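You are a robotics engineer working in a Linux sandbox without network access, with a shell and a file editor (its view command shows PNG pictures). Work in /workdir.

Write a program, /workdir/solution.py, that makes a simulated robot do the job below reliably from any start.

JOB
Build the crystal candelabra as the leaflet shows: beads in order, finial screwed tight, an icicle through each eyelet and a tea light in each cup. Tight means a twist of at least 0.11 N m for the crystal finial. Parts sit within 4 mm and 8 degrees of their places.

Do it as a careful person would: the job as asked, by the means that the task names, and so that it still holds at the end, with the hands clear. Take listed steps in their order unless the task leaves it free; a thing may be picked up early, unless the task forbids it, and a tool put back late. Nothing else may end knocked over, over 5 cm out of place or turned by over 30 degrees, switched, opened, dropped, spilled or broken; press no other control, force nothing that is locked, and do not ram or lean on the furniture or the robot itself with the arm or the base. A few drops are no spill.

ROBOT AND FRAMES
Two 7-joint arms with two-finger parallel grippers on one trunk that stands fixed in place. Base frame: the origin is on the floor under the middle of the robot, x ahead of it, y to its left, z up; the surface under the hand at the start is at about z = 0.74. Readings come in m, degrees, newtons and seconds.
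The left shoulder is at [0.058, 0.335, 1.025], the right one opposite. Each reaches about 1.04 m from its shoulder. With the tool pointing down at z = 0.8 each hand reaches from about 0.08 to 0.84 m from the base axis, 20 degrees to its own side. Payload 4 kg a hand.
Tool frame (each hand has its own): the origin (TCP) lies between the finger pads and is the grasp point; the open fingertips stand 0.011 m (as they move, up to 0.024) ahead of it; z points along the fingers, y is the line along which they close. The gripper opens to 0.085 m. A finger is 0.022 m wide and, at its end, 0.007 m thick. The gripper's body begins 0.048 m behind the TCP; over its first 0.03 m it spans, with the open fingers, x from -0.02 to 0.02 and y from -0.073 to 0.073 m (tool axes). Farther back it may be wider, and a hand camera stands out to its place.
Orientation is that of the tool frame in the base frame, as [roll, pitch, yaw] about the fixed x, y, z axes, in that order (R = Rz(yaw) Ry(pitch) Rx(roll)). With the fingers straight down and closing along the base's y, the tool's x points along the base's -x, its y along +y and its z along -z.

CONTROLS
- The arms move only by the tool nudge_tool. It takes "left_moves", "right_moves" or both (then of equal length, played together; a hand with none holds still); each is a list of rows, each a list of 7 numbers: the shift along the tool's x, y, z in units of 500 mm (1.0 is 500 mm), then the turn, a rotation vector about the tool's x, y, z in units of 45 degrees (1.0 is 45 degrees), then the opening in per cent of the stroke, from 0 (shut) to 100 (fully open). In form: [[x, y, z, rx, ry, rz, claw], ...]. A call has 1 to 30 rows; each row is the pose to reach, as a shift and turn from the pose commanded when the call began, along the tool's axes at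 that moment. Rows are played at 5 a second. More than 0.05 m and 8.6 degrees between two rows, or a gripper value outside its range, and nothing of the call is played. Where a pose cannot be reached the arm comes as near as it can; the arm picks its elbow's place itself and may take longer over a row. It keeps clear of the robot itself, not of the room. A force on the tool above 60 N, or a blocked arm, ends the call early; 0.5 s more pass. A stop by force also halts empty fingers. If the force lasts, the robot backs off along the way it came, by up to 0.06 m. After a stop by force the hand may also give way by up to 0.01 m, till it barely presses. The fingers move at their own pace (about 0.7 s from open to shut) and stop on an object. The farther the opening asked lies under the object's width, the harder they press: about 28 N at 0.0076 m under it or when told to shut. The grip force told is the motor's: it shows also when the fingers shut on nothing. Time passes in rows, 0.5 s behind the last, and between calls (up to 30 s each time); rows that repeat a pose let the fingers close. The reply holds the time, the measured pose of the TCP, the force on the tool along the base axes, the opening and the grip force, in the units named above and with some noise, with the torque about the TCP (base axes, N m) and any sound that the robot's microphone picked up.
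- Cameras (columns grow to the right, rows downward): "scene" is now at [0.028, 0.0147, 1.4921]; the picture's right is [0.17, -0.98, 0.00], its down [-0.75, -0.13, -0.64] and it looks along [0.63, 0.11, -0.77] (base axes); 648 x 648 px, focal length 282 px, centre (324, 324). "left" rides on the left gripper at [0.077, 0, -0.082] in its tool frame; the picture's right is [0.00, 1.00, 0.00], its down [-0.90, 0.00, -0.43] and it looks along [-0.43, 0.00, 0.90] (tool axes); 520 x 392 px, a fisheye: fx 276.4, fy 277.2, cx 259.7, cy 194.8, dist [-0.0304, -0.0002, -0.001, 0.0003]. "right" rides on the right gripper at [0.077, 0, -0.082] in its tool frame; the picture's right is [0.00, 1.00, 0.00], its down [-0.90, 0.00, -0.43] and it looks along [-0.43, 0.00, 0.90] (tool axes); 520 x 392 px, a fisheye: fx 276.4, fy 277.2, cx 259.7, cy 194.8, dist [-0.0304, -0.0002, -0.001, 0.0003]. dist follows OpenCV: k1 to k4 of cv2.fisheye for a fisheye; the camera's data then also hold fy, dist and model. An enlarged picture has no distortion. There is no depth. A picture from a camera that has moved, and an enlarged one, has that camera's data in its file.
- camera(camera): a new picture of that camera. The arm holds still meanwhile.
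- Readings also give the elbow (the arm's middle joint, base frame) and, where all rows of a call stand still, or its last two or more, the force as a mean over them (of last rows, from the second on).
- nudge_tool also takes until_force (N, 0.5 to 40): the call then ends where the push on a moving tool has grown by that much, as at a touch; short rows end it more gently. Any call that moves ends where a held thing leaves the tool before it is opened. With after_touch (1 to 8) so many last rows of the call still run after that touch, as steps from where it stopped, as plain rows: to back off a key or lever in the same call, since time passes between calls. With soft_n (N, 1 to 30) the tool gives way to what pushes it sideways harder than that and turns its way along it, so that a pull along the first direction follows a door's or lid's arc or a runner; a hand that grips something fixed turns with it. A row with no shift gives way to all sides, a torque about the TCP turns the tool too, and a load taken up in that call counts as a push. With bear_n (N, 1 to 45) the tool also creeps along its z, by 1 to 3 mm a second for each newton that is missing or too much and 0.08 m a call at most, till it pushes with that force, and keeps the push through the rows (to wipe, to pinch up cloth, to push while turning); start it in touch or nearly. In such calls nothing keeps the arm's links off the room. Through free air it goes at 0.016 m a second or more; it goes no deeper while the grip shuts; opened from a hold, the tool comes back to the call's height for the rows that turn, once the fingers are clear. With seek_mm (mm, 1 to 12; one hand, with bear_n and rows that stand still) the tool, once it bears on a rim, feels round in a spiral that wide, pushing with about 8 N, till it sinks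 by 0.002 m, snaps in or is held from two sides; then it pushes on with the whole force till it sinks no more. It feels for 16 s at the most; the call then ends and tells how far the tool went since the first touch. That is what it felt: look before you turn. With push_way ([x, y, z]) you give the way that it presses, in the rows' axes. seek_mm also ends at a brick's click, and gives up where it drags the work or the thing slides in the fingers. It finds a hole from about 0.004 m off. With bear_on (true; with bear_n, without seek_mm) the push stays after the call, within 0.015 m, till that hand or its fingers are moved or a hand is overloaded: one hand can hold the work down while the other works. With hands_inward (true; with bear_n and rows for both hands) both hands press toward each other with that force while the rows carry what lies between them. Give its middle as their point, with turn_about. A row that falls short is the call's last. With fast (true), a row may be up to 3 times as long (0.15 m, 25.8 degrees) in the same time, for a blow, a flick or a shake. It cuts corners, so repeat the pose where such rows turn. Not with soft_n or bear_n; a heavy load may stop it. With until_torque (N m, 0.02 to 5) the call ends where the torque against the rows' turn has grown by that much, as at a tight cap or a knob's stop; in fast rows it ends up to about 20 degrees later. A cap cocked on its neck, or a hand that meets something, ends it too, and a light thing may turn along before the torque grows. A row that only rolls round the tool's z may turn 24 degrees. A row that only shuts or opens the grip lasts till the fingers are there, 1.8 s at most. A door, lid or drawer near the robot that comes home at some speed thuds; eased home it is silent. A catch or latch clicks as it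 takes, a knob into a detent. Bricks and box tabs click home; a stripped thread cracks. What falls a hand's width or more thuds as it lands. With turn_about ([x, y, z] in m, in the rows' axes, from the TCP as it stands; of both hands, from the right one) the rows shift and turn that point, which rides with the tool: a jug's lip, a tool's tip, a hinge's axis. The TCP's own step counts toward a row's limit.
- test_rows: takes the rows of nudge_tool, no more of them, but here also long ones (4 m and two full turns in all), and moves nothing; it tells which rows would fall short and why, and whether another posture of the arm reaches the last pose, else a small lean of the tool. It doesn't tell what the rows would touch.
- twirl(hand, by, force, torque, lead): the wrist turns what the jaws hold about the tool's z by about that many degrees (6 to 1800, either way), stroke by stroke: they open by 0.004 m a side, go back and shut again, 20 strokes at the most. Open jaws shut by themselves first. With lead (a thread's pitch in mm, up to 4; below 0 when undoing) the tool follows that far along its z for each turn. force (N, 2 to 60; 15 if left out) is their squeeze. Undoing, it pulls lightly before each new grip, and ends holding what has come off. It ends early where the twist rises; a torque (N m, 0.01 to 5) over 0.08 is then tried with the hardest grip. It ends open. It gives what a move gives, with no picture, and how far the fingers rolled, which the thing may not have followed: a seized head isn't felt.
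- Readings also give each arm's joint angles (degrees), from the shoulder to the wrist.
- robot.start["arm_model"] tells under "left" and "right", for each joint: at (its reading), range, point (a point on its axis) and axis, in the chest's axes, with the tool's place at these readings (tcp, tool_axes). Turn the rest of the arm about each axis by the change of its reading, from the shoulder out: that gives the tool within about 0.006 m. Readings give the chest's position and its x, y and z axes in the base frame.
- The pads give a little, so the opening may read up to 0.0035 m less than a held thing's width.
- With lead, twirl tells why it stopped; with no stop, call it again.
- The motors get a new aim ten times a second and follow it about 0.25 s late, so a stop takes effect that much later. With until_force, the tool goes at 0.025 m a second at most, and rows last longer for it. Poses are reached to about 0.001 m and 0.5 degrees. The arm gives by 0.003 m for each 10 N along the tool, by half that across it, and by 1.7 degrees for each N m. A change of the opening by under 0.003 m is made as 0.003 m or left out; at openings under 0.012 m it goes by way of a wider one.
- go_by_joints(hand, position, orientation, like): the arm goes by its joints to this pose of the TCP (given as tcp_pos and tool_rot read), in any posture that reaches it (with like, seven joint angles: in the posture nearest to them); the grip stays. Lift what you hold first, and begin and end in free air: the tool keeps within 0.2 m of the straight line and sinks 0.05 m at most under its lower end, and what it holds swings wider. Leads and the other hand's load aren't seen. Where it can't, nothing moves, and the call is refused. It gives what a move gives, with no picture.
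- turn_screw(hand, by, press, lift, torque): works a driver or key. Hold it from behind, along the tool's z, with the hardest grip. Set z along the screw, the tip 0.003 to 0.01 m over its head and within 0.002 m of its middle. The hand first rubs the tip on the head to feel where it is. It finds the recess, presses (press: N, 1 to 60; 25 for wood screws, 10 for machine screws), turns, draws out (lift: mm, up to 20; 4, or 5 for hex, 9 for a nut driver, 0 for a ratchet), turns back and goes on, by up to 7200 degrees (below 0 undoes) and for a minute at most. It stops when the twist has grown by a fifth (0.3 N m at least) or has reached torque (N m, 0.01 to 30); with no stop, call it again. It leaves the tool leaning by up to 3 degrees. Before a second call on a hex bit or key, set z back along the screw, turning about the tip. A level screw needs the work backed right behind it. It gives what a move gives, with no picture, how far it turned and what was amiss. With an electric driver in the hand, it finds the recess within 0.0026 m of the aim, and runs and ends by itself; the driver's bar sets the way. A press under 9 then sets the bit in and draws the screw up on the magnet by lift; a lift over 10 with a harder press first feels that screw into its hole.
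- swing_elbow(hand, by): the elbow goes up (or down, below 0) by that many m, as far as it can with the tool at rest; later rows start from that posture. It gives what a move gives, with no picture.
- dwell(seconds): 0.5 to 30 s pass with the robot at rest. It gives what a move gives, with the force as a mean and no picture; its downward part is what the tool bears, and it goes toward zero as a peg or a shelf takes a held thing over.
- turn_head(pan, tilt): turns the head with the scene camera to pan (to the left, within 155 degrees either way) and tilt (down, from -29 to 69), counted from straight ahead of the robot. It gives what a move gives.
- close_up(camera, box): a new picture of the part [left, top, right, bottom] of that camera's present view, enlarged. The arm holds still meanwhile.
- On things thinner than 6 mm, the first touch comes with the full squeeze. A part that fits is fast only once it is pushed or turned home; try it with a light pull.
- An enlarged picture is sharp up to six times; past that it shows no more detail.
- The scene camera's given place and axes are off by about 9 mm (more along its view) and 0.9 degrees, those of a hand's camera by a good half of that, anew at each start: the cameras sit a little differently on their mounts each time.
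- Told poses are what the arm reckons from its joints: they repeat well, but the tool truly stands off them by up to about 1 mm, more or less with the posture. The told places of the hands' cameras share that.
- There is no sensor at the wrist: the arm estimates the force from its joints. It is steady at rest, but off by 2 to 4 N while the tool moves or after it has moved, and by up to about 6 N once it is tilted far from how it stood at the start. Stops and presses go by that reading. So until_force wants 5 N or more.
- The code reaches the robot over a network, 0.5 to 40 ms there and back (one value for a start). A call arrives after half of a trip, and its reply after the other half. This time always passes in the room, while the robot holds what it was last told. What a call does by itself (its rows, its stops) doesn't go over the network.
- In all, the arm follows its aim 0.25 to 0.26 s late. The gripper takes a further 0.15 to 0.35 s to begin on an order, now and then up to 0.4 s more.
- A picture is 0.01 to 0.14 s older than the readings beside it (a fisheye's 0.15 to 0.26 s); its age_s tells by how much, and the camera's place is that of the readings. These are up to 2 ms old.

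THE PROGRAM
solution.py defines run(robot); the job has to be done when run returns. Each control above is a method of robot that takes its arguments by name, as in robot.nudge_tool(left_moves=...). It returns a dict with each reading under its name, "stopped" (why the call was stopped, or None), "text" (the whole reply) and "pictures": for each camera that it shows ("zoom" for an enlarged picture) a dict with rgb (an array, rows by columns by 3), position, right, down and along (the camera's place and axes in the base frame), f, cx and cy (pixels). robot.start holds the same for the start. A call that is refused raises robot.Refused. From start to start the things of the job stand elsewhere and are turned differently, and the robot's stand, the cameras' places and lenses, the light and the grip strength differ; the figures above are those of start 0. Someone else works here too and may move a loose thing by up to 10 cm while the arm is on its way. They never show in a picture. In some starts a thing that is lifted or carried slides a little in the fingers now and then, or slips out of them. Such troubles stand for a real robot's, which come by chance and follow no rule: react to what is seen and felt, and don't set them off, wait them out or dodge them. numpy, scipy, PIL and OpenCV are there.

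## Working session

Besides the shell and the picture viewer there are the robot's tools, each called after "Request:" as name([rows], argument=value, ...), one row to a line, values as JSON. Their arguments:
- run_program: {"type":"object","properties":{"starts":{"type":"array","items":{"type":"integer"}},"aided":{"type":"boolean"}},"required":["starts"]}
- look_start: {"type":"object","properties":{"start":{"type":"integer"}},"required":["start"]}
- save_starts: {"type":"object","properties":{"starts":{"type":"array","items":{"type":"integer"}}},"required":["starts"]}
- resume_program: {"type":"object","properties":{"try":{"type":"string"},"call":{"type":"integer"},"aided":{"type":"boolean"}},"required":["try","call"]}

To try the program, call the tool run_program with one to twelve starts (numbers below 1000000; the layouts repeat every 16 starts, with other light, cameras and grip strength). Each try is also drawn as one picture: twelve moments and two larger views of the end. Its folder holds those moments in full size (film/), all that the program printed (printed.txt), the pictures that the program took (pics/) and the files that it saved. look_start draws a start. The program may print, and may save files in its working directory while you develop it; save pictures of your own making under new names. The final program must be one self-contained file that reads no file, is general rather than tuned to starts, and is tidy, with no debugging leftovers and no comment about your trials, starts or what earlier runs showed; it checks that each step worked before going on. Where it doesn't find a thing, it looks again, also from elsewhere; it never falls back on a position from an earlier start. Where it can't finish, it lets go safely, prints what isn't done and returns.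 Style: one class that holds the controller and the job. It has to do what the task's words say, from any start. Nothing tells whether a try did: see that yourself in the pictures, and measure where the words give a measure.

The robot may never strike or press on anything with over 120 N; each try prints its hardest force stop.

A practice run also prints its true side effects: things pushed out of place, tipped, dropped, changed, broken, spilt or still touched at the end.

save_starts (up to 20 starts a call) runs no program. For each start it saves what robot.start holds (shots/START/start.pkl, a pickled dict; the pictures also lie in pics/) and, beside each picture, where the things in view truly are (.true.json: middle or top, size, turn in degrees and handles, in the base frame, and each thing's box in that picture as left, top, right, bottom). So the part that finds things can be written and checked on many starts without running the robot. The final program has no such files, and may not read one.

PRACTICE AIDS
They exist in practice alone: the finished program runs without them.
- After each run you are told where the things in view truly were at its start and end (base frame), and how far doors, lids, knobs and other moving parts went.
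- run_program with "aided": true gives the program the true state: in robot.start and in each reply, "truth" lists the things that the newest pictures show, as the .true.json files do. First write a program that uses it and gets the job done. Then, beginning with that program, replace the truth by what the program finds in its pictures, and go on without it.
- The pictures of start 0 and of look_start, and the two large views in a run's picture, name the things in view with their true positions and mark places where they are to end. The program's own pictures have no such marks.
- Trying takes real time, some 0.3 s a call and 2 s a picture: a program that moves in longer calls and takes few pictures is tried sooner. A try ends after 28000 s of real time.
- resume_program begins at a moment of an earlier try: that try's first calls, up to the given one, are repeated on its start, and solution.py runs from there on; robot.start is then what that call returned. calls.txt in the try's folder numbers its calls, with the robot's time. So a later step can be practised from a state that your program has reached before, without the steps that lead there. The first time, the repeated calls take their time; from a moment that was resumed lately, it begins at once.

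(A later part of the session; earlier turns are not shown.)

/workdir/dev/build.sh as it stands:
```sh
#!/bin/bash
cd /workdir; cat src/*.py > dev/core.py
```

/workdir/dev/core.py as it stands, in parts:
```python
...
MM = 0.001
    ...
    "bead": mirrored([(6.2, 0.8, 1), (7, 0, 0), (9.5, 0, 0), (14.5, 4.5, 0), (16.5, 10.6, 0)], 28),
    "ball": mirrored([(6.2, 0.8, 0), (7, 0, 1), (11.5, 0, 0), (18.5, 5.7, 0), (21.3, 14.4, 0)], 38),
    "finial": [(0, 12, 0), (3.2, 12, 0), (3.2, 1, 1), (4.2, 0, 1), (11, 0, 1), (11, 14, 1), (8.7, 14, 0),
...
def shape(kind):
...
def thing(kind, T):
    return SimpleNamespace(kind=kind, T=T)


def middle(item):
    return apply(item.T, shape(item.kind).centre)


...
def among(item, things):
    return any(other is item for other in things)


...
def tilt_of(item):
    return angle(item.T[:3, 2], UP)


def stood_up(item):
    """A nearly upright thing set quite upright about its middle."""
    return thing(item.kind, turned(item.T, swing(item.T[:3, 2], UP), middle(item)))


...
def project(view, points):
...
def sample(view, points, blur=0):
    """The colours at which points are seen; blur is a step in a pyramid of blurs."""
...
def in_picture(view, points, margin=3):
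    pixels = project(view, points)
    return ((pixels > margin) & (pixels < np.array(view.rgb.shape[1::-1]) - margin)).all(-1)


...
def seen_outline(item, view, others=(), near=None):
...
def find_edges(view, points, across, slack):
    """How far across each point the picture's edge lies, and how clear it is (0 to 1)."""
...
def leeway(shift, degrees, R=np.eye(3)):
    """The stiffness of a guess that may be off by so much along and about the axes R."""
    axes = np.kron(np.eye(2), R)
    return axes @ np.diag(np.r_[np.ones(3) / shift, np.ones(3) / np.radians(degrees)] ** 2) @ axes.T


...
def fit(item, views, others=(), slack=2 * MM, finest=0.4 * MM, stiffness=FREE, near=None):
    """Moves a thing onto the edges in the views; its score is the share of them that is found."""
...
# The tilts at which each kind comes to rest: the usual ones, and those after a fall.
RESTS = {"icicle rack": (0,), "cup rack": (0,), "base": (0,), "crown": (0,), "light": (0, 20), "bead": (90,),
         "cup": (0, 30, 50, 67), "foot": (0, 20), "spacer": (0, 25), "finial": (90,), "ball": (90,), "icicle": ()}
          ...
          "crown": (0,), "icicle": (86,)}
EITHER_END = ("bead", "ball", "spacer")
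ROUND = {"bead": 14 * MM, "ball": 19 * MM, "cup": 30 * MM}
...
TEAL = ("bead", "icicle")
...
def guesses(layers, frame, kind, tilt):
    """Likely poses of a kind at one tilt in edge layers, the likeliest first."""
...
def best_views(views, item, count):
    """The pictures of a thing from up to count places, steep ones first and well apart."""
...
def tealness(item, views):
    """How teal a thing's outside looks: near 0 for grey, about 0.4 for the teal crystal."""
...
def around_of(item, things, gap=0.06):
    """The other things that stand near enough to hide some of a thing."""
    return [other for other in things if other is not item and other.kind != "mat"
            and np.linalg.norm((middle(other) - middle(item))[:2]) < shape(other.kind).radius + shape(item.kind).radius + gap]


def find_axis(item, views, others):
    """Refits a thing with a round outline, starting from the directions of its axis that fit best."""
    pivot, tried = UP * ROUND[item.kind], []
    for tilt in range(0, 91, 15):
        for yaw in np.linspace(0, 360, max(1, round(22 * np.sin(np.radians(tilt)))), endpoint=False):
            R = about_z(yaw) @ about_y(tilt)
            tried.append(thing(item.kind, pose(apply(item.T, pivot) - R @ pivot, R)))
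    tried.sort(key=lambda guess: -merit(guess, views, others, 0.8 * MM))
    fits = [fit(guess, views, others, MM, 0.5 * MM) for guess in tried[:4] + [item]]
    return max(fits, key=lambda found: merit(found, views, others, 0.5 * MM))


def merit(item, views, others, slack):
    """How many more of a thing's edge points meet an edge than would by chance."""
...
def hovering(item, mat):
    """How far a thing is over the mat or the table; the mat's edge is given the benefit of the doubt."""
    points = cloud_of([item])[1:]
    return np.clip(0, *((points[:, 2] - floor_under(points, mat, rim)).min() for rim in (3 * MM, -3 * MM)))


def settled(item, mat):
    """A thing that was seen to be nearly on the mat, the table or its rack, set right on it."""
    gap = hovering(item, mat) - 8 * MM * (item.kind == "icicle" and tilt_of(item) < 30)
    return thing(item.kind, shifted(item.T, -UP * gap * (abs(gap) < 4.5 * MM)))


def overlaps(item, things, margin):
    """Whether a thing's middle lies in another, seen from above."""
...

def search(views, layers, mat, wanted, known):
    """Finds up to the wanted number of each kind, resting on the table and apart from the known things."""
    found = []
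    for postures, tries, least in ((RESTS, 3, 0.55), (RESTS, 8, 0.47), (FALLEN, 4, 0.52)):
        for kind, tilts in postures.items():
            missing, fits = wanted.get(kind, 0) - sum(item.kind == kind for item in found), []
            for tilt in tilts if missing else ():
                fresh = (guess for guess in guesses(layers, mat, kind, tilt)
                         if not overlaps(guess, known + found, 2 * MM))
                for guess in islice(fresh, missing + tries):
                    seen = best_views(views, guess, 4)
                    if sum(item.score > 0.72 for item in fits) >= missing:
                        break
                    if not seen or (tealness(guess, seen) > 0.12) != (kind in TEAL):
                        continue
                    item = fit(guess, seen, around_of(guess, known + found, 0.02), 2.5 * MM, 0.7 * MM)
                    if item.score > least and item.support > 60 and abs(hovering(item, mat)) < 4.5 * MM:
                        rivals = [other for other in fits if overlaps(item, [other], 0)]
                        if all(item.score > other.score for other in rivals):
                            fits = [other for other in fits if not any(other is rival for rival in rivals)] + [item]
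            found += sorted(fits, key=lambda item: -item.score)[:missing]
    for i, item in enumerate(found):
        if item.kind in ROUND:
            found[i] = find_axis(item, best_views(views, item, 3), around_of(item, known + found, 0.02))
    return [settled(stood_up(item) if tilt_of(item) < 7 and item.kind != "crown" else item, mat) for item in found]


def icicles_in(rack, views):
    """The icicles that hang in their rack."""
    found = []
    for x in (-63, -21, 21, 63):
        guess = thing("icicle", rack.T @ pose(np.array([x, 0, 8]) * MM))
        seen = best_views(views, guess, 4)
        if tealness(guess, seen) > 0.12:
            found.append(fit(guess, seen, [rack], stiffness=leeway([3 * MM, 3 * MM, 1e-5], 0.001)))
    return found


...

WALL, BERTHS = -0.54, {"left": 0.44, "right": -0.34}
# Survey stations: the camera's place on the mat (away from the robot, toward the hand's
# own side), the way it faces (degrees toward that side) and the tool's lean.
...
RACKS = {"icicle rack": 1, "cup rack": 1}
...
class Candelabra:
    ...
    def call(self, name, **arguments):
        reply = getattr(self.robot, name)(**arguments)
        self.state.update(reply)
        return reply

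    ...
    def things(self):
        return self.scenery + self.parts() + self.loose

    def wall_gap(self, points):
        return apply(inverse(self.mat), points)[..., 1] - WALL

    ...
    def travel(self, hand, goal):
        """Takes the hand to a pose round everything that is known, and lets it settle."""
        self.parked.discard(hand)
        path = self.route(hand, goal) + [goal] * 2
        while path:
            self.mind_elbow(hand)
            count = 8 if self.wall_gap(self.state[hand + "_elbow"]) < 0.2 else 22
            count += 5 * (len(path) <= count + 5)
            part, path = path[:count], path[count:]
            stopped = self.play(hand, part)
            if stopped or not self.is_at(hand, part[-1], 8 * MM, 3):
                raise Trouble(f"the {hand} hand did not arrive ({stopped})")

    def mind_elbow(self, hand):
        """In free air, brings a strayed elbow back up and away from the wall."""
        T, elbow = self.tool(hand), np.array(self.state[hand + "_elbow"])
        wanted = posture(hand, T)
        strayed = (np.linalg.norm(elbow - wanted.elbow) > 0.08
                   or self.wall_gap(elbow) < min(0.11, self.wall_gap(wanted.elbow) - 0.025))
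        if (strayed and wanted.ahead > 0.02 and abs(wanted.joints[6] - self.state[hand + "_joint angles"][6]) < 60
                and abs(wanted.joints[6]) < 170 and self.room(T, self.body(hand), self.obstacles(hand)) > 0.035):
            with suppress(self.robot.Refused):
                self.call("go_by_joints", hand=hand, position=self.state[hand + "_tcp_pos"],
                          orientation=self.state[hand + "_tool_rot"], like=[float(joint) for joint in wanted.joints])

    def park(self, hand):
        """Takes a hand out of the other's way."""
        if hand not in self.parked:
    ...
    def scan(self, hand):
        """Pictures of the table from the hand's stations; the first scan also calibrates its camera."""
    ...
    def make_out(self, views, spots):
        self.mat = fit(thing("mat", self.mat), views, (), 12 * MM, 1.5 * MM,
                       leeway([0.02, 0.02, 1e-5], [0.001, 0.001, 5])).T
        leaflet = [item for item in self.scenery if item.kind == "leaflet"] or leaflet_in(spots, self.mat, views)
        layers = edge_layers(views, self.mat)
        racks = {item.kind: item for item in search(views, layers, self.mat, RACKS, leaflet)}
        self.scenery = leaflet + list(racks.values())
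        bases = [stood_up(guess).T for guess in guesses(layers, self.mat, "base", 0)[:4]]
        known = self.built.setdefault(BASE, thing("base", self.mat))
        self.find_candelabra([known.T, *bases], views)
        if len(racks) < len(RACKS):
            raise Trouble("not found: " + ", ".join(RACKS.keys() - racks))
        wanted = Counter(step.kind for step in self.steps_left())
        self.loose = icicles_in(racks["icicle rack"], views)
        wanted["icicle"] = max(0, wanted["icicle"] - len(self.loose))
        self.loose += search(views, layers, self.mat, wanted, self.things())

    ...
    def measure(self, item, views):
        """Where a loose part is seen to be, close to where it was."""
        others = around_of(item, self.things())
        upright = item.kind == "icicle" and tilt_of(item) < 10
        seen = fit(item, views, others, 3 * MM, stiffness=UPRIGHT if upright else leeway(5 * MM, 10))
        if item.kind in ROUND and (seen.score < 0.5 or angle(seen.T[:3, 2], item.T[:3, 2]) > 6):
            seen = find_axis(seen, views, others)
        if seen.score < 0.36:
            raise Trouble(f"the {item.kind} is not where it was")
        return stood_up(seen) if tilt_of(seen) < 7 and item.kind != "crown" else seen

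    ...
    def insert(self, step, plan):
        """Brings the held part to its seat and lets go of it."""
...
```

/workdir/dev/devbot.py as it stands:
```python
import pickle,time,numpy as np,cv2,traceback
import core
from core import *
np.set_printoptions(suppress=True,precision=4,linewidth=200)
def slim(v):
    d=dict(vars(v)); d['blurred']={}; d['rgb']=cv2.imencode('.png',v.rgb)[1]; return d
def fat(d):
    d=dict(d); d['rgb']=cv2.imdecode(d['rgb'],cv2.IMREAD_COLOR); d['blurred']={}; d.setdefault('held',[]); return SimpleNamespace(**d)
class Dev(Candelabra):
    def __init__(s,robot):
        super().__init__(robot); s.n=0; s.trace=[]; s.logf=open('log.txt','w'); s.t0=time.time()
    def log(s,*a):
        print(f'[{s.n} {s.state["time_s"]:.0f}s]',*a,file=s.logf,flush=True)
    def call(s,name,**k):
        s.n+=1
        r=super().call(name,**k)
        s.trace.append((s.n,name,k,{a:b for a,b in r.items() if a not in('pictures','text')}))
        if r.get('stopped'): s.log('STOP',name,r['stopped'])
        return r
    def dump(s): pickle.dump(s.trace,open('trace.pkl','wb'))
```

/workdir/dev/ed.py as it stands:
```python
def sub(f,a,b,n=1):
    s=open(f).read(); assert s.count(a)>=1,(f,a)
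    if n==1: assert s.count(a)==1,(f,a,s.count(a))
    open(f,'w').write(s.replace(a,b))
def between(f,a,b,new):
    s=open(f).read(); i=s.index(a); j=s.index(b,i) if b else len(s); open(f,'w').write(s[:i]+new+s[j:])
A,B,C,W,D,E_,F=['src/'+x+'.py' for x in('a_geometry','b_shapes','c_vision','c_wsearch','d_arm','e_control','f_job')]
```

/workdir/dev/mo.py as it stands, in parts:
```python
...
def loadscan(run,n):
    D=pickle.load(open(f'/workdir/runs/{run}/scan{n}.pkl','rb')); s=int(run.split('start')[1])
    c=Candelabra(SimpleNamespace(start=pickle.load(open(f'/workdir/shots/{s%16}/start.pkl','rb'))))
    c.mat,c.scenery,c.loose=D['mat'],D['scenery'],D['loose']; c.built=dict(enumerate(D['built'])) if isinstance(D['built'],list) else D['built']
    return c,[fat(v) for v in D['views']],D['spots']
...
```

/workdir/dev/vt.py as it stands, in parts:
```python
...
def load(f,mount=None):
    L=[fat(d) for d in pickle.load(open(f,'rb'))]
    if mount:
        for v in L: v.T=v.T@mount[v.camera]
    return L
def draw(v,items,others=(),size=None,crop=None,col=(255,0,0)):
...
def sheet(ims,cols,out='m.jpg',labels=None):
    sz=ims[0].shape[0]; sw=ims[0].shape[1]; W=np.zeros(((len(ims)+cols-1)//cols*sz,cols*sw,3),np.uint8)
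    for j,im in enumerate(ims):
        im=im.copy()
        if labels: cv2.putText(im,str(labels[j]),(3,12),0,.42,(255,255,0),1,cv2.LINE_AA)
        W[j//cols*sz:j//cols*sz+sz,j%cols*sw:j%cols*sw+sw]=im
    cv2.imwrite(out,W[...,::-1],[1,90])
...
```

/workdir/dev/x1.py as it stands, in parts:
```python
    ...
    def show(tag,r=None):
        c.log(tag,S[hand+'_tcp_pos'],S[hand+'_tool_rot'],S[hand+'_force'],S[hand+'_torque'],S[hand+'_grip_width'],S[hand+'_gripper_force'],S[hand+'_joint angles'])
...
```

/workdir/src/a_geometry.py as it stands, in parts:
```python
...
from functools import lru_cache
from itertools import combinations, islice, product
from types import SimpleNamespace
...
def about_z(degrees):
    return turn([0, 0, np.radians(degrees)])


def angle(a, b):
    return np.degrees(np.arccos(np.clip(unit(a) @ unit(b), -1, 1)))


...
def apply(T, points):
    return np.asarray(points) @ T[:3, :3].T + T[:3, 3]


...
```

View /workdir/m.jpg

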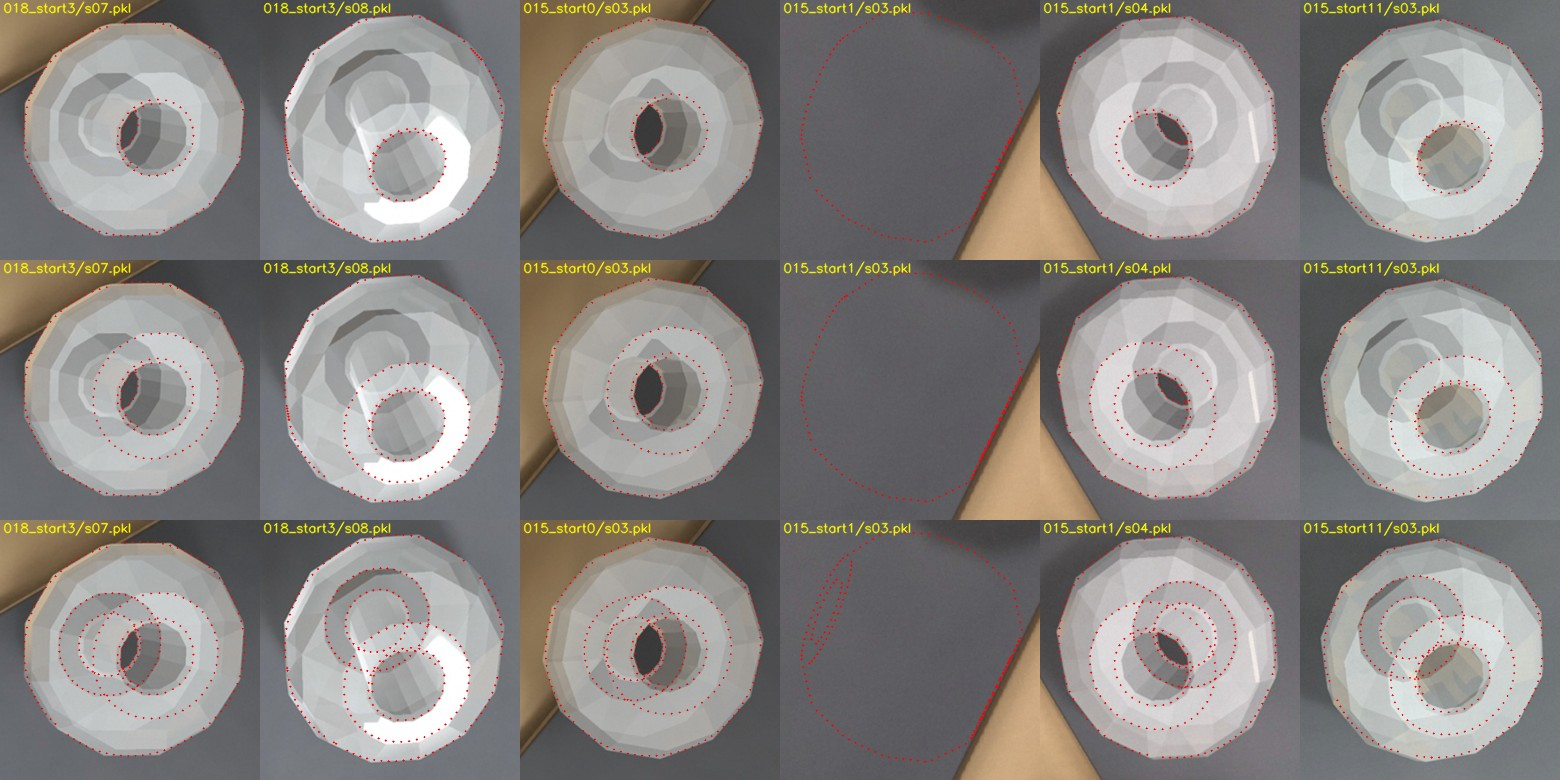

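```bash
cd /workdir && python - <<'E'
import sys; sys.path.insert(0,'dev')
from ed import *
sub(B,'[(6.2, 0.8, 0), (7, 0, 1), (11.5, 0, 0), (18.5','[(6.2, 0.8, 0), (7, 0, 2), (11.4, 0, 2), (18.5')
between(W,'RESTS = {','EITHER_END','''RESTS = {"icicle rack": (0,), "cup rack": (0,), "crown": (0,), "light": (0, 20), "bead": (0,), "cup": (0, 30, 50, 67),
         "foot": (0, 20), "spacer": (0, 25), "finial": (90,), "ball": (0,), "icicle": ()}
FALLEN = {"light": (70, 90, 110, 135), "bead": (45, 90), "cup": (90, 160, 180), "foot": (126, 180), "spacer": (90,),
          "finial": (0, 70, 110), "ball": (30, 60, 90), "icicle": (86,)}
''')
sub(W,'''    for tilt in range(0, 91, 15):
        for yaw in np.linspace(0, 360, max(1, round(22 * np.sin(np.radians(tilt)))), endpoint=False):''','''    for tilt in range(0, 91, 9):
        for yaw in np.linspace(0, 360, max(1, round(40 * np.sin(np.radians(tilt)))), endpoint=False):''')
sub(W,'''-merit(guess, views, others, 0.8 * MM))''','''-merit(guess, views, others, MM))''')
sub(W,'tried[:4] + [item]','tried[:6] + [item]')
between(W,'def search(','def icicles_in','''def search(views, layers, mat, wanted, known, earlier):
    """Finds up to the wanted number of each kind: where they were, then as they mostly rest, then in any way."""
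    def where_it_was(kind, _):
        return [item for item in earlier if item.kind == kind]

    def as_usual(kind, count, postures=RESTS):
        for tilt in postures.get(kind, ()):
            fresh = (guess for guess in guesses(layers, mat, kind, tilt) if not overlaps(guess, known + found, 2 * MM))
            yield from islice(fresh, count + 3)

    def in_any_way(kind, count):
        return chain(as_usual(kind, count + 5), as_usual(kind, count + 1, FALLEN))

    found = []
    for (candidates, least), kind in product([(where_it_was, 0.58), (as_usual, 0.58), (in_any_way, 0.45)], RESTS):
        missing, fits = wanted.get(kind, 0) - sum(item.kind == kind for item in found), []
        for guess in candidates(kind, missing) if missing else ():
            item = examined(guess, views, known + found)
            if item is not None and item.score > least and abs(hovering(item, mat)) < 4.5 * MM:
                rivals = [other for other in fits if overlaps(item, [other], 0)]
                if all(item.score > other.score for other in rivals):
                    fits = [other for other in fits if not among(other, rivals)] + [item]
            if sum(item.score > 0.7 for item in fits) >= missing:
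                break
        found += sorted(fits, key=lambda item: -item.score)[:missing]
    return [settled(stood_up(item) if tilt_of(item) < 7 and item.kind != "crown" else item, mat) for item in found]


def examined(guess, views, things):
    """A guess fitted to its best pictures, or None if it has the wrong colour or is hardly seen."""
    seen, others = best_views(views, guess, 4), around_of(guess, things, 0.02)
    if not seen or (tealness(guess, seen) > 0.12) != (guess.kind in TEAL):
        return None
    item = fit(guess, seen, others, 2.5 * MM, 0.7 * MM)
    if item.kind in ROUND and 0.42 < item.score < 0.66:
        item = fit(find_axis(item, best_views(views, item, 3), others), seen, others, MM, 0.7 * MM)
    return item if item.support > 60 else None


''')
sub(A,'import combinations, islice, product','import chain, combinations, islice, product')
sub(E_,'self.mat, RACKS, leaflet)','self.mat, RACKS, leaflet, self.scenery)')
sub(E_,'''        self.loose = icicles_in(racks["icicle rack"], views)''','''        earlier, self.loose = self.loose, icicles_in(racks["icicle rack"], views)''')
sub(E_,'wanted, self.things())','wanted, self.things(), earlier)')
sub(E_,'''            count = 8 if self.wall_gap(self.state[hand + "_elbow"]) < 0.2 else 22
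            count += 5 * (len(path) <= count + 5)
''','''            count = int(np.clip((self.wall_gap(self.state[hand + "_elbow"]) - 0.04) / ELBOW_PACE, 3, 24))
            count += 3 * (len(path) <= count + 3)
''')
sub(E_,'''like=[float(joint) for joint in wanted.joints])
''','''like=[float(joint) for joint in wanted.joints])
        if self.wall_gap(self.state[hand + "_elbow"]) < min(0.1, self.wall_gap(wanted.elbow) - 0.07):
            self.call("swing_elbow", hand=hand, by=0.2)
''')
sub(E_,'''WALL, BERTHS = -0.54, {"left": 0.44, "right": -0.34}
''','''# Along the mat: the wall and the places where the hands wait.  An elbow nears the wall by ELBOW_PACE a row at most.
WALL, BERTHS, ELBOW_PACE = -0.54, {"left": 0.44, "right": -0.34}, 0.029
''')
sub(F,'''        if item.kind in ROUND and (seen.score < 0.5 or angle(seen.T[:3, 2], item.T[:3, 2]) > 6):''','''        if item.kind in ROUND:''')
E
bash dev/build.sh
cat > dev/allscans.py <<'E'
# python dev/allscans.py run:scan ... ; prints scores of the found parts
from mo import *
for a in sys.argv[1:]:
    run,n=a.split(':'); c,V,X=loadscan(run,n); t=time.time(); sc={}; e0=core.examined
    def ex(g,*a):
        r=e0(g,*a)
        if r is not None: sc.setdefault(r.kind,[]).append((middle(r),r.score))
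        return r
    core.examined=ex
    try: c.make_out(V,X)
    except Trouble as e: print(a,'TROUBLE',e); continue
    finally: core.examined=e0
    S=lambda i:max([s for m,s in sc.get(i.kind,[]) if np.linalg.norm(m-middle(i))<.006]+[0])
    print(a,round(time.time()-t),' '.join(f'{i.kind[:2]}{S(i)*100:.0f}'+(f'@{tilt(i):.0f}' if tilt(i)>1 else '') for i in sorted(c.loose,key=lambda i:i.kind) if S(i)),dict(c.missing()) or '',flush=True)
    pickle.dump(dict(mat=c.mat,scenery=c.scenery,built=c.built,loose=c.loose),open(f'/tmp/w_{run}_{n}.pkl','wb'))
E
ls runs/*/scan*.pkl | sed 's#runs/##;s#/scan#:#;s#.pkl##' | grep -v -e '^00' -e '^010' -e '^011' -e '^013' -e '^014' | tr '\n' ' '
```

```text
012_start1: 012_start10: 012_start11: 012_start4: 012_start6: 012_start8: 015_start0:1 015_start0:2 015_start1:1 015_start1:2 015_start11:1 015_start11:2 015_start4:1 015_start4:2 018_start12:1 018_start12:2 018_start12:3 018_start12:4 018_start12:5 018_start2:1 018_start2:2 018_start2:3 018_start2:4 018_start3:1 018_start3:2 018_start3:3 018_start3:4 018_start3:5 018_start3:6 018_start3:7 018_start5:1 018_start5:2 018_start5:3 018_start5:4 018_start5:5 018_start5:6 018_start5:7 018_start5:8 018_start7:1 018_start7:2 018_start7:3 018_start7:4 018_start9:1 018_start9:2 018_start9:3 018_start9:4 
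```

```bash
cd /workdir && export OMP_NUM_THREADS=1 OPENBLAS_NUM_THREADS=1; (python dev/allscans.py 012_start1: 012_start10: 012_start6: 012_start8: 015_start0:1 015_start0:2 015_start11:1 015_start4:1 015_start1:2 > o1.txt 2>&1 &  python dev/allscans.py 018_start12:1 018_start12:2 018_start12:4 018_start2:1 018_start3:1 018_start3:6 018_start5:1 018_start7:1 018_start9:1 > o2.txt 2>&1; wait); cat o1.txt o2.txt
```

```text
Traceback (most recent call last):
  File "/workdir/dev/allscans.py", line 4, in <module>
    run,n=a.split(':'); c,V,X=loadscan(run,n); t=time.time(); sc={}; e0=core.examined
                              ~~~~~~~~^^^^^^^
  File "/workdir/dev/mo.py", line 6, in loadscan
    c.mat,c.scenery,c.loose=D['mat'],D['scenery'],D['loose']; c.built=dict(enumerate(D['built'])) if isinstance(D['built'],list) else D['built']
                                     ~^^^^^^^^^^^
KeyError: 'scenery'
018_start12:1 75 ba61 be78 be78 cr69 cu67 cu64 cu64 cu61 fi73@86 fo59 li81@24 li69 li51 li51 sp69 sp59 
018_start12:2 16 be76 cr70 cu67 cu66 cu66 cu66 fi70@90 li83@24 li65 li58 li57 
018_start12:4 23 cu69 cu66 cu65 cu64 fi76@83 li82@23 li67 li54 li53@66 
018_start2:1 61 ba64 be81 be75 cr69 cu77 cu74 cu73 cu67 fi75@89 fo74 li86@22 li74 li66 li55 sp75 sp67 
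018_start3:1 51 ba60 be77 be73 cr71 cu75@50 cu74 cu73 cu70 fi75@90 fo74 li84@19 li80@18 li70 li57 sp69 sp64 
018_start3:6 9 ba61 be77 cr74 cu75@50 cu74 cu74 cu69 fi78@89 li79@19 li77@20 li70 li65 sp70 
018_start5:1 112 ba49@71 be72 cr60 cu69 cu64 cu64 cu55@46 fi71@86 fo67 li76@22 li58 li52 li51@140 sp60 sp59@10 {'bead': 1}
018_start7:1 70 ba61@72 be75 be72 cr64 cu72 cu70 cu68 cu66 fi79@88 fo74 li71@19 li68@14 li58 li57 sp70 sp69 
018_start9:1 55 ba49 be79 be68 cr72 cu75 cu73 cu70 cu67 fi77@87 fo73 li84@24 li67 li61 li58 sp69 sp68 
```

```bash
cd /workdir && sed -i "s/c.mat,c.scenery,c.loose=D\['mat'\],D\['scenery'\],D\['loose'\]; /D={'scenery':[],'loose':[],'built':{},**D}; c.mat,c.scenery,c.loose=D['mat'],D['scenery'],D['loose']; /" dev/mo.py && cat > dev/show.py <<'E'
# python dev/show.py run:scan:kinds ... draws the found parts of the last offline make_out
from mo import *
ims=[];lab=[]
for a in sys.argv[1:]:
    run,n,kinds=a.split(':'); c,V,X=loadscan(run,n); w=pickle.load(open(f'/tmp/w_{run}_{n}.pkl','rb'))
    for it in w['loose']:
        if it.kind in kinds.split(','):
            seen=[v for v in best_views(V,it,4) if in_picture(v,middle(it),40)][:3]
            for v in (seen*3)[:3]:
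                ims.append(draw(v,[it],size=200,crop=(middle(it),shape(it.kind).radius+.008))); lab.append(f'{run[9:]} @{tilt(it):.0f} {fit(it,[v],(),.7*MM,.69*MM,leeway(1e-6,1e-4)).score:.2f}')
sheet(ims,9,'m.jpg',lab)
E
python dev/show.py 018_start5:1:light,ball,cup,spacer 018_start7:1:ball 018_start12:4:light
```

```text
(no output)
```

View /workdir/m.jpg

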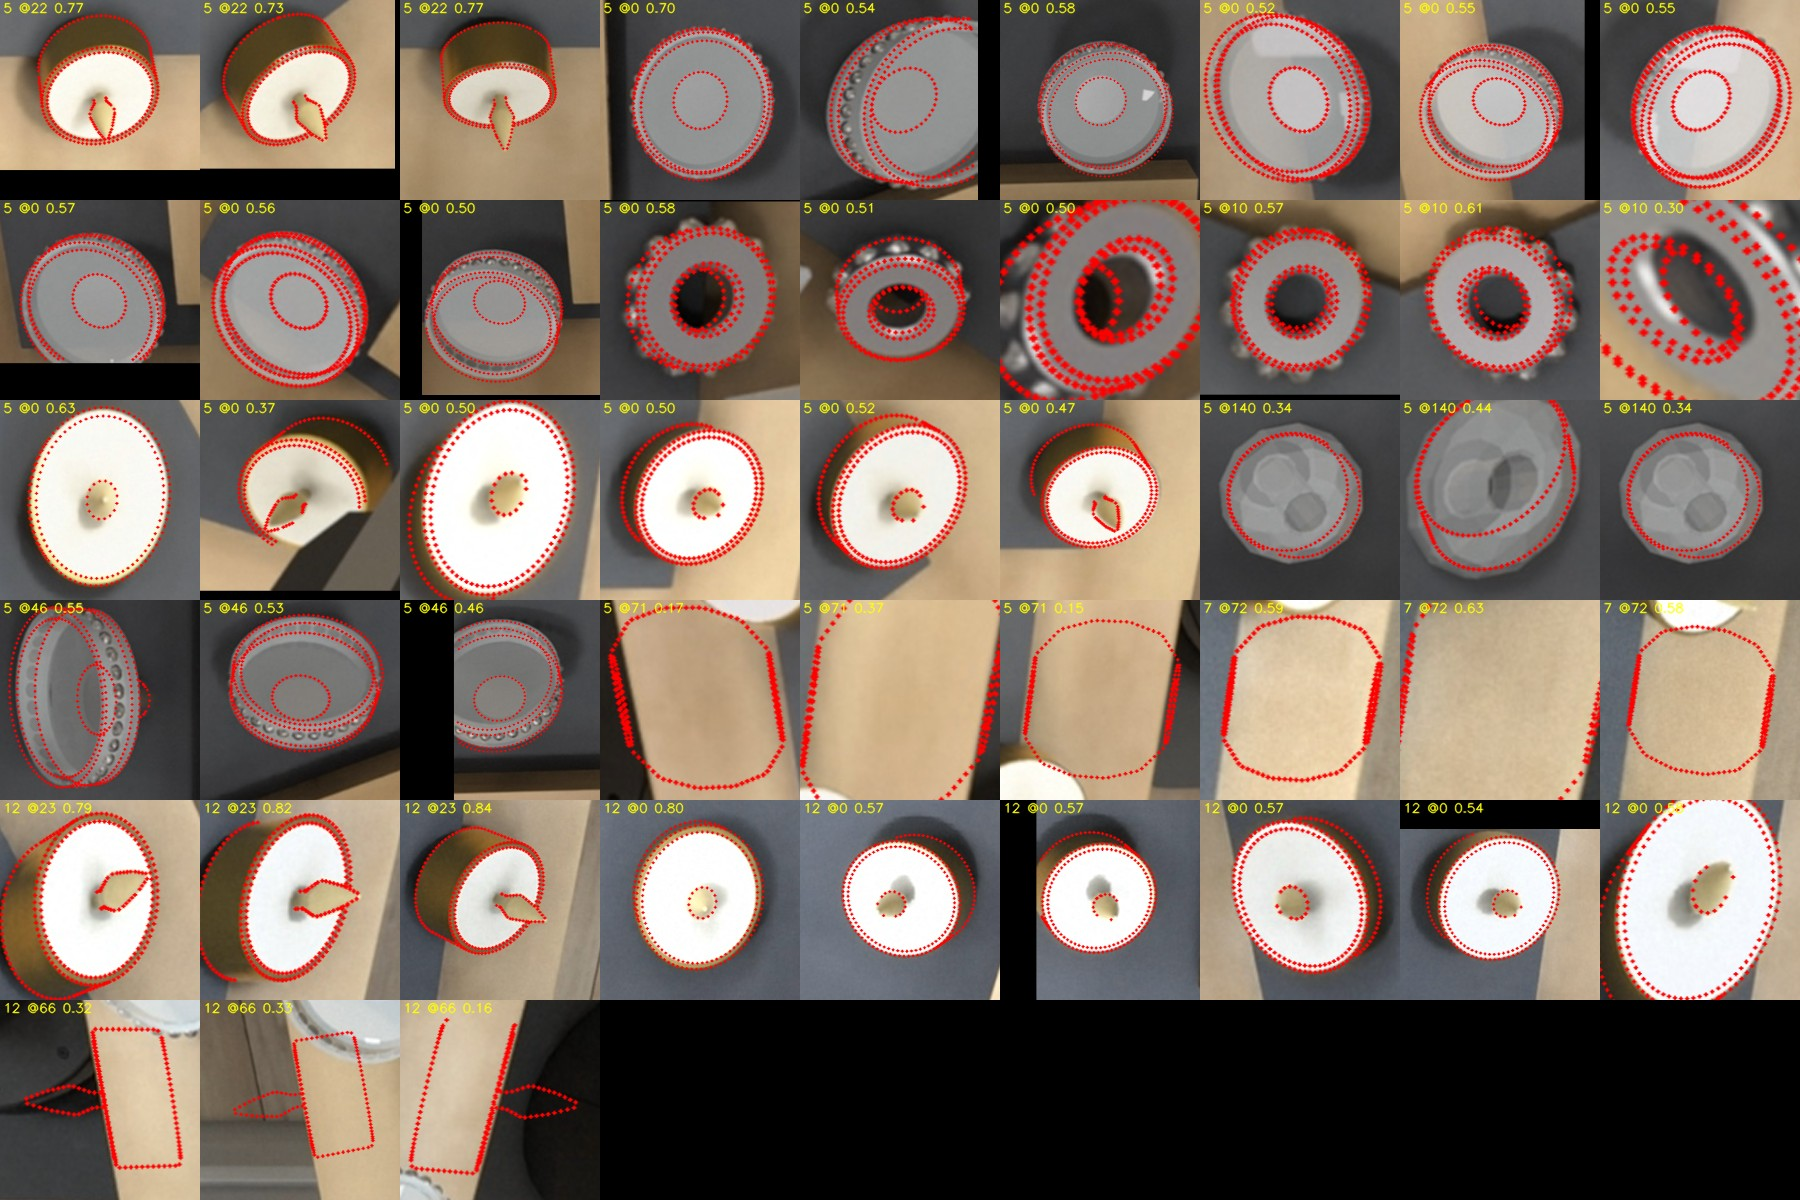

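```bash
cd /workdir && python - <<'E'
import json,glob
f=sorted(glob.glob('shots/5/pics/*.true.json')); print(f)
for g in f:
    d=json.load(open(g)); d=d if isinstance(d,list) else d.get('things',d); print(len(d),[x['name'] for x in d])
print(d[0])
E
cat > dev/cands.py <<'E'
# collects examined candidates with features
from mo import *
def cells(it,views,others):
    out=[]
    for i,v in enumerate(views):
        p,a=seen_outline(it,v,others)
        if len(p)>5:
            m,cl=find_edges(v,p,a,.7*MM); ag=cl*np.exp(-.5*(m/(.7*MM))**2); d=(p-middle(it))@v.T[:3,:2]; e=a@v.T[:3,:2]
            q=project(v,p)-project(v,middle(it))
            out.append(np.c_[np.full(len(p),i),np.arctan2(q[:,1],q[:,0]),np.arctan2(e[:,1],e[:,0]),ag,m*1e3,cl])
    return np.vstack(out) if out else None
for a in sys.argv[1:]:
    run,n=a.split(':'); c,V,X=loadscan(run,n); t=time.time(); out=[]; s0=core.search
    def s(views,layers,mat,wanted,known,earlier):
        if 'cup rack' in wanted: return s0(views,layers,mat,wanted,known,earlier)
        crown=s0(views,layers,mat,{'crown':1},known,[]); known=known+crown
        for kind in ('light','bead','cup','foot','spacer','finial','ball','icicle'):
            for tl in RESTS[kind]+FALLEN[kind]:
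                G=[g for g in guesses(layers,mat,kind,tl) if not overlaps(g,known,2*MM)]
                for r,g in enumerate(G[:(14 if tl==0 and kind in('cup','light') else 8) if tl in RESTS[kind] else 4]):
                    seen=best_views(views,g,4)
                    if not seen: continue
                    te=tealness(g,seen)
                    if (te>.12)!=(kind in TEAL): continue
                    o=around_of(g,known,.02); it=fit(g,seen,o,2.5*MM,.7*MM)
                    if it.score>.38: out.append(dict(kind=kind,tl=tl,rank=r,T=it.T,score=it.score,support=it.support,teal=tealness(it,seen),hov=hovering(it,mat),cells=cells(it,seen,o)))
        return []
    core.search=s
    try: c.make_out(V,X)
    finally: core.search=s0
    pickle.dump(out,open(f'/tmp/c_{run}_{n}.pkl','wb')); print(a,len(out),round(time.time()-t),flush=True)
E
export OMP_NUM_THREADS=1 OPENBLAS_NUM_THREADS=1; (python dev/cands.py 012_start1: 012_start10: 012_start6: 012_start8: 015_start0:1 015_start11:1 015_start4:1 > o1.txt 2>&1 &  python dev/cands.py 018_start12:1 018_start2:1 018_start3:1 018_start5:1 018_start7:1 018_start9:1 > o2.txt 2>&1; wait); cat o1.txt o2.txt
```

```text
['shots/5/pics/000_left.true.json', 'shots/5/pics/000_right.true.json', 'shots/5/pics/000_scene.true.json']
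16 ['candelabra base', 'silver stem foot', 'teal crystal bead', 'rhinestone spacer', 'clear crystal ball', 'rhinestone spacer', 'candelabra crown', 'teal crystal bead', 'crystal peg cup', 'gold tea light', 'teal icicle', 'crystal peg cup', 'gold tea light', 'teal icicle', 'crystal peg cup', 'gold tea light']
16 ['candelabra base', 'silver stem foot', 'teal crystal bead', 'rhinestone spacer', 'clear crystal ball', 'rhinestone spacer', 'candelabra crown', 'teal crystal bead', 'crystal peg cup', 'gold tea light', 'teal icicle', 'crystal peg cup', 'gold tea light', 'teal icicle', 'crystal peg cup', 'gold tea light']
16 ['candelabra base', 'silver stem foot', 'teal crystal bead', 'rhinestone spacer', 'clear crystal ball', 'rhinestone spacer', 'candelabra crown', 'teal crystal bead', 'crystal peg cup', 'gold tea light', 'teal icicle', 'crystal peg cup', 'gold tea light', 'teal icicle', 'crystal peg cup', 'gold tea light']
{'name': 'candelabra base', 'centre': [0.636, -0.022, 0.84], 'size': [0.116, 0.116, 0.183], 'yaw': -84.0, 'tilt': 0, 'foot_top_z': [0.748, 0.931], 'box': [305, 315, 339, 362]}
Traceback (most recent call last):
  File "/workdir/dev/cands.py", line 13, in <module>
    run,n=a.split(':'); c,V,X=loadscan(run,n); t=time.time(); out=[]; s0=core.search
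                              ~~~~~~~~^^^^^^^
  File "/workdir/dev/mo.py", line 7, in loadscan
    return c,[fat(v) for v in D['views']],D['spots']
                              ~^^^^^^^^^
KeyError: 'views'
018_start12:1 75 29
018_start2:1 83 27
018_start3:1 77 25
018_start5:1 71 30
018_start7:1 80 30
018_start9:1 73 22
```

```bash
cd /workdir && python - <<'E'
import pickle
D=pickle.load(open('runs/012_start1/scan.pkl','rb')); print({k:type(v) for k,v in D.items()})
E
```

```text
{'st': <class 'dict'>, 'mat': <class 'numpy.ndarray'>, 'mount': <class 'dict'>}
```

```bash
cd /workdir && python - <<'E'
import pickle,numpy as np
for s in (1,10,11,4,6,8):
    D=pickle.load(open(f'runs/012_start{s}/scan.pkl','rb')); st=D['st']
    if s==1: print({k:[type(x) for x in v] for k,v in st.items()}, st['left'][0][0].keys())
    pickle.dump(dict(views=sum([v[0] for v in st.values()],[]),spots=np.vstack([v[1] for v in st.values()]),mat=D['mat']),open(f'runs/012_start{s}/scan1.pkl','wb'))
E
export OMP_NUM_THREADS=1 OPENBLAS_NUM_THREADS=1; (python dev/cands.py 012_start1:1 012_start10:1 012_start6:1 012_start8:1 > o1.txt 2>&1 &  python dev/cands.py  015_start0:1 015_start11:1 015_start4:1 > o2.txt 2>&1; wait); cat o1.txt o2.txt
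cat > dev/cand2.py <<'E'
from vt import *
import glob,json
NM={'silver stem foot':'foot','teal crystal bead':'bead','rhinestone spacer':'spacer','clear crystal ball':'ball','crystal peg cup':'cup','gold tea light':'light'}
def feats(C):
    v,pos,ac,ag=C[:,:4].T
    def cm(key):
        _,inv,n=np.unique(key,return_inverse=True,return_counts=True); return np.bincount(inv,ag)/n,n
    F={'raw':ag.mean()}
    m,n=cm(v*10+np.floor((ac%np.pi)/np.pi*4)); F['dir']=np.average(m,weights=np.minimum(n,8)); F['dirsq']=np.average(np.sqrt(m),weights=np.minimum(n,8))**2
    m,n=cm(v*10+np.floor((pos+np.pi)/np.pi*4)); F['sec']=np.average(m,weights=np.minimum(n,5)); F['secsq']=np.average(np.sqrt(m),weights=np.minimum(n,5))**2
    F['seclog']=np.exp(np.average(np.log(m+.05),weights=np.minimum(n,5)))-.05
    return F
R=[]
for f in sorted(glob.glob('/tmp/c_*.pkl')):
    s=int(f.split('start')[1].split('_')[0]); T=json.load(open(f'shots/{s}/pics/000_scene.true.json')); T=T if isinstance(T,list) else T['things']
    for c in pickle.load(open(f,'rb')):
        if c['cells'] is None: continue
        it=thing(c['kind'],c['T']); m=middle(it); near=[t for t in T if t['name'] in NM and np.linalg.norm(m[:2]-t['centre'][:2])<.02]
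        tl=tilt(it); tl=min(tl,180-tl) if it.kind in EITHER_END else tl
        lab='?' if not near else 'T' if NM[near[0]['name']]==it.kind and abs(tl-near[0]['tilt'])<12 else 'pose' if NM[near[0]['name']]==it.kind else 'kind'
        R.append(dict(c,s=s,lab=lab,m=m,tilt=tl,**feats(c['cells'])))
if __name__=='__main__':
  for key in ('raw','dirsq','sec','seclog'):
    print('--',key)
    for kind in ('light','bead','cup','foot','spacer','finial','ball','icicle'):
        def top(lab,rev):
            L={}
            for r in R:
                if r['kind']==kind and r['lab']==lab and abs(r['hov'])<.0045 and r['support']>60:
                    k=next((k for k in L if k[0]==r['s'] and np.linalg.norm(np.array(k[1])-r['m'])<.02),(r['s'],tuple(r['m']))); L[k]=max(L.get(k,0),r[key])
            return [round(x*100) for x in sorted(L.values(),reverse=rev)]
        print(kind,'T',len(top('T',0)),top('T',0)[:5],'kind',top('kind',1)[:3],'pose',top('pose',1)[:3],'?',top('?',1)[9:18] if kind in('light','cup','finial') else top('?',1)[:3])
E
python dev/cand2.py
```

```text
{'left': [<class 'list'>, <class 'list'>, <class 'list'>, <class 'list'>, <class 'list'>, <class 'list'>, <class 'list'>], 'right': [<class 'list'>, <class 'list'>, <class 'list'>, <class 'list'>, <class 'list'>, <class 'list'>, <class 'list'>]} dict_keys(['rgb', 'f', 'centre', 'T', 'blurred', 'camera', 'hands'])
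Traceback (most recent call last):
  File "/workdir/dev/cands.py", line 29, in <module>
    try: c.make_out(V,X)
         ~~~~~~~~~~^^^^^
  File "/workdir/dev/core.py", line 1274, in make_out
    leaflet = [item for item in self.scenery if item.kind == "leaflet"] or leaflet_in(spots, self.mat, views)
                                                                           ~~~~~~~~~~^^^^^^^^^^^^^^^^^^^^^^^^
  File "/workdir/dev/core.py", line 755, in leaflet_in
    x, y, z = apply(inverse(mat), points).T
              ~~~~~^^^^^^^^^^^^^^^^^^^^^^
  File "/workdir/dev/core.py", line 72, in apply
    return np.asarray(points) @ T[:3, :3].T + T[:3, 3]
           ~~~~~~~~~~~~~~~~~~~^~~~~~~~~~~~~
ValueError: matmul: Input operand 1 has a mismatch in its core dimension 0, with gufunc signature (n?,k),(k,m?)->(n?,m?) (size 3 is different from 6)
015_start0:1 65 29
015_start11:1 66 25
015_start4:1 79 25
-- raw
light T 27 [51, 52, 56, 56, 58] kind [59, 55, 53] pose [39] ? [47, 46, 45, 45, 43, 42]
bead T 16 [68, 69, 72, 72, 72] kind [] pose [69, 66, 66] ? []
cup T 26 [55, 58, 60, 64, 64] kind [46, 43, 42] pose [65, 64, 63] ? [40, 39]
foot T 9 [59, 67, 69, 73, 73] kind [52, 50, 50] pose [] ? [47, 47, 47]
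spacer T 18 [59, 59, 60, 60, 64] kind [] pose [] ? []
finial T 0 [] kind [51, 50, 49] pose [] ? [46]
ball T 6 [58, 58, 60, 60, 60] kind [65, 62, 59] pose [54, 54, 52] ? [64, 53, 50]
icicle T 0 [] kind [] pose [] ? []
-- dirsq
light T 27 [51, 52, 54, 55, 57] kind [60, 53, 51] pose [40] ? [47, 45, 41, 39, 24, 19]
bead T 16 [66, 69, 71, 72, 73] kind [] pose [70, 69, 68] ? []
cup T 26 [57, 59, 61, 62, 64] kind [48, 43, 41] pose [67, 64, 63] ? [21, 17]
foot T 9 [58, 66, 68, 72, 73] kind [53, 51, 50] pose [] ? [50, 45, 43]
spacer T 18 [59, 59, 59, 60, 64] kind [] pose [] ? []
finial T 0 [] kind [50, 47, 46] pose [] ? [36]
ball T 6 [56, 57, 60, 60, 61] kind [66, 62, 62] pose [60, 57, 57] ? [66, 59, 55]
icicle T 0 [] kind [] pose [] ? []
-- sec
light T 27 [52, 53, 56, 56, 59] kind [59, 56, 54] pose [41] ? [47, 44, 41, 40, 40, 34]
bead T 16 [68, 68, 71, 72, 72] kind [] pose [71, 71, 70] ? []
cup T 26 [55, 60, 60, 61, 63] kind [46, 43, 41] pose [65, 63, 62] ? [38, 33]
foot T 9 [59, 66, 67, 73, 74] kind [51, 51, 51] pose [] ? [49, 49, 49]
spacer T 18 [59, 60, 60, 61, 65] kind [] pose [] ? []
finial T 0 [] kind [55, 54, 51] pose [] ? [45]
ball T 6 [58, 58, 60, 61, 61] kind [65, 64, 61] pose [59, 57, 57] ? [66, 61, 56]
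icicle T 0 [] kind [] pose [] ? []
-- seclog
light T 27 [52, 52, 55, 55, 58] kind [56, 52, 52] pose [38] ? [44, 36, 33, 30, 21, 16]
bead T 16 [66, 67, 70, 71, 71] kind [] pose [69, 69, 68] ? []
cup T 26 [54, 55, 56, 60, 61] kind [44, 42, 39] pose [64, 62, 61] ? [27, 22]
foot T 9 [55, 65, 66, 72, 72] kind [45, 44, 43] pose [] ? [42, 41, 40]
spacer T 18 [58, 58, 59, 60, 65] kind [] pose [] ? []
finial T 0 [] kind [49, 43, 42] pose [] ? [36]
ball T 6 [54, 57, 59, 59, 60] kind [63, 62, 59] pose [57, 55, 52] ? [65, 58, 52]
icicle T 0 [] kind [] pose [] ? []Traceback (most recent call last):
  File "<stdin>", line 5, in <module>
    return _nx.concatenate(arrs, 0, dtype=dtype, casting=casting)
           ~~~~~~~~~~~~~~~^^^^^^^^^^^^^^^^^^^^^^^^^^^^^^^^^^^^^^^
ValueError: all the input array dimensions except for the concatenation axis must match exactly, but along dimension 1, the array at index 0 has size 6 and the array at index 1 has size 4
```

```bash
cd /workdir && python - <<'E'
import pickle,numpy as np
for s in (1,10,11,4,6,8):
    D=pickle.load(open(f'runs/012_start{s}/scan.pkl','rb')); st=D['st']; w=pickle.load(open(f'dev/world{s}.pkl','rb'))
    views=[v for h in st.values() for S in h for v in S]
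    pickle.dump(dict(views=views,spots=np.zeros((0,3)),mat=D['mat'],scenery=[i for i in w['scenery'] if i.kind=='leaflet']),open(f'runs/012_start{s}/scan1.pkl','wb'))
E
export OMP_NUM_THREADS=1 OPENBLAS_NUM_THREADS=1; (python dev/cands.py 012_start1:1 012_start10:1  > o1.txt 2>&1 &  python dev/cands.py  012_start6:1 012_start8:1 > o2.txt 2>&1; wait); cat o1.txt o2.txt
cat > dev/cand3.py <<'E'
from cand2 import *
from mo import loadscan
runs={int(f.split('start')[1].split('_')[0]):f[7:-6] for f in glob.glob('/tmp/c_*.pkl')}
for s,run in sorted(runs.items()):
    c,V,X=loadscan(run,1); out=[]; done=[]
    for r in sorted([r for r in R if r['s']==s and r['kind']=='light' and r['seclog']>.4],key=lambda r:-r['seclog']):
        if any(np.linalg.norm(r['m']-m)<.02 for m in done): continue
        done.append(r['m']); it=thing('light',r['T']); seen=best_views(V,it,4)
        P=apply(it.T,[[*(11*MM*about_z(y)[:2,0]),18*MM] for y in range(0,360,30)])
        col=np.median(np.vstack([sample(v,P[None],1)[0][in_picture(v,P)] for v in seen]),0)
        out.append(f"{r['lab']}{r['seclog']*100:.0f}@{r['tilt']:.0f}:{col.min():.0f}")
    others=[r['m'] for r in R if r['s']==s and r['kind'] in('cup','light') and r['seclog']>.52]
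    print(s,*out,'| ball',*[f"{r['lab']}{r['seclog']*100:.0f}@{r['tilt']:.0f}r{r['rank']}t{r['teal']:.2f}" for r in R if r['s']==s and r['kind']=='ball' and (r['lab'] in('T','pose') or r['lab']=='?' and r['seclog']>.35 and min(np.linalg.norm(r['m']-m) for m in others)>.02)])
print({k:round(min(r['teal'] for r in R if r['kind']==k and (r['lab']=='T' or r['seclog']>.66)),2) for k in('light','cup','foot','spacer','finial','ball')})
E
python dev/cand3.py
```

```text
012_start1:1 71 30
012_start10:1 83 26
012_start6:1 74 28
012_start8:1 81 26
0 pose84@176:210 T69@15:239 ?59@2:249 T59@1:249 kind46@133:211 ?44@113:223 pose43@50:225 | ball T59@1r0t-0.02
1 T79@17:228 pose75@176:255 ?71@21:249 T59@2:254 T56@2:254 kind47@144:168 ?46@99:153 | ball T59@0r0t-0.01 pose43@54r3t-0.01 pose53@89r2t-0.01
2 T87@22:238 pose86@178:229 ?74@1:234 T66@0:242 kind56@143:158 T55@1:250 ?50@95:153 ?45@89:142 | ball T65@0r0t0.01 pose47@66r3t0.01 pose57@87r1t0.01
3 T84@19:211 T79@18:232 T70@0:251 ?57@1:248 kind45@145:168 | ball T59@0r0t0.01
4 T82@22:189 pose75@177:228 T73@17:243 ?71@177:240 T59@0:224 ?57@1:243 kind52@128:235 | ball pose52@0r0t-0.03
5 T75@22:214 pose64@176:232 T59@1:243 kind46@140:138 ?46@3:242 | ball T57@0r0t0.00 pose41@61r2t0.00 pose55@87r1t0.00
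6 ?82@18:218 T79@16:245 T75@25:254 T66@1:248 pose54@154:188 | ball T46@0r0t-0.03
7 pose71@176:252 T69@19:253 T66@14:233 T58@2:253 ?57@1:253 kind52@117:189 kind49@133:194 | ball pose45@1r0t0.01
8 pose84@177:219 T75@15:246 ?65@1:238 T65@0:238 T62@1:225 kind54@114:242 ?45@138:222 | ball T62@0r0t-0.02
9 T82@24:246 ?72@177:253 T67@0:244 T61@0:244 ?57@1:254 | ball pose47@0r0t-0.05
10 T74@22:239 T72@18:208 ?72@25:231 T61@1:247 kind51@137:164 kind50@140:157 kind47@116:186 | ball T66@0r0t0.04 pose36@32r2t0.04 pose49@71r1t0.04 pose58@87r1t0.04
11 T82@18:234 pose73@177:231 ?60@2:228 T58@2:245 T55@1:238 kind46@148:160 kind43@108:153 | ball T54@0r0t0.01 pose37@72r1t0.01 pose52@89r2t0.01
12 T81@24:225 T68@0:242 T52@3:254 ?51@4:254 | ball T60@0r0t0.04 ?37@87r2t0.00
{'light': -0.07, 'cup': -0.02, 'foot': -0.06, 'spacer': -0.05, 'finial': -0.03, 'ball': -0.03}
```

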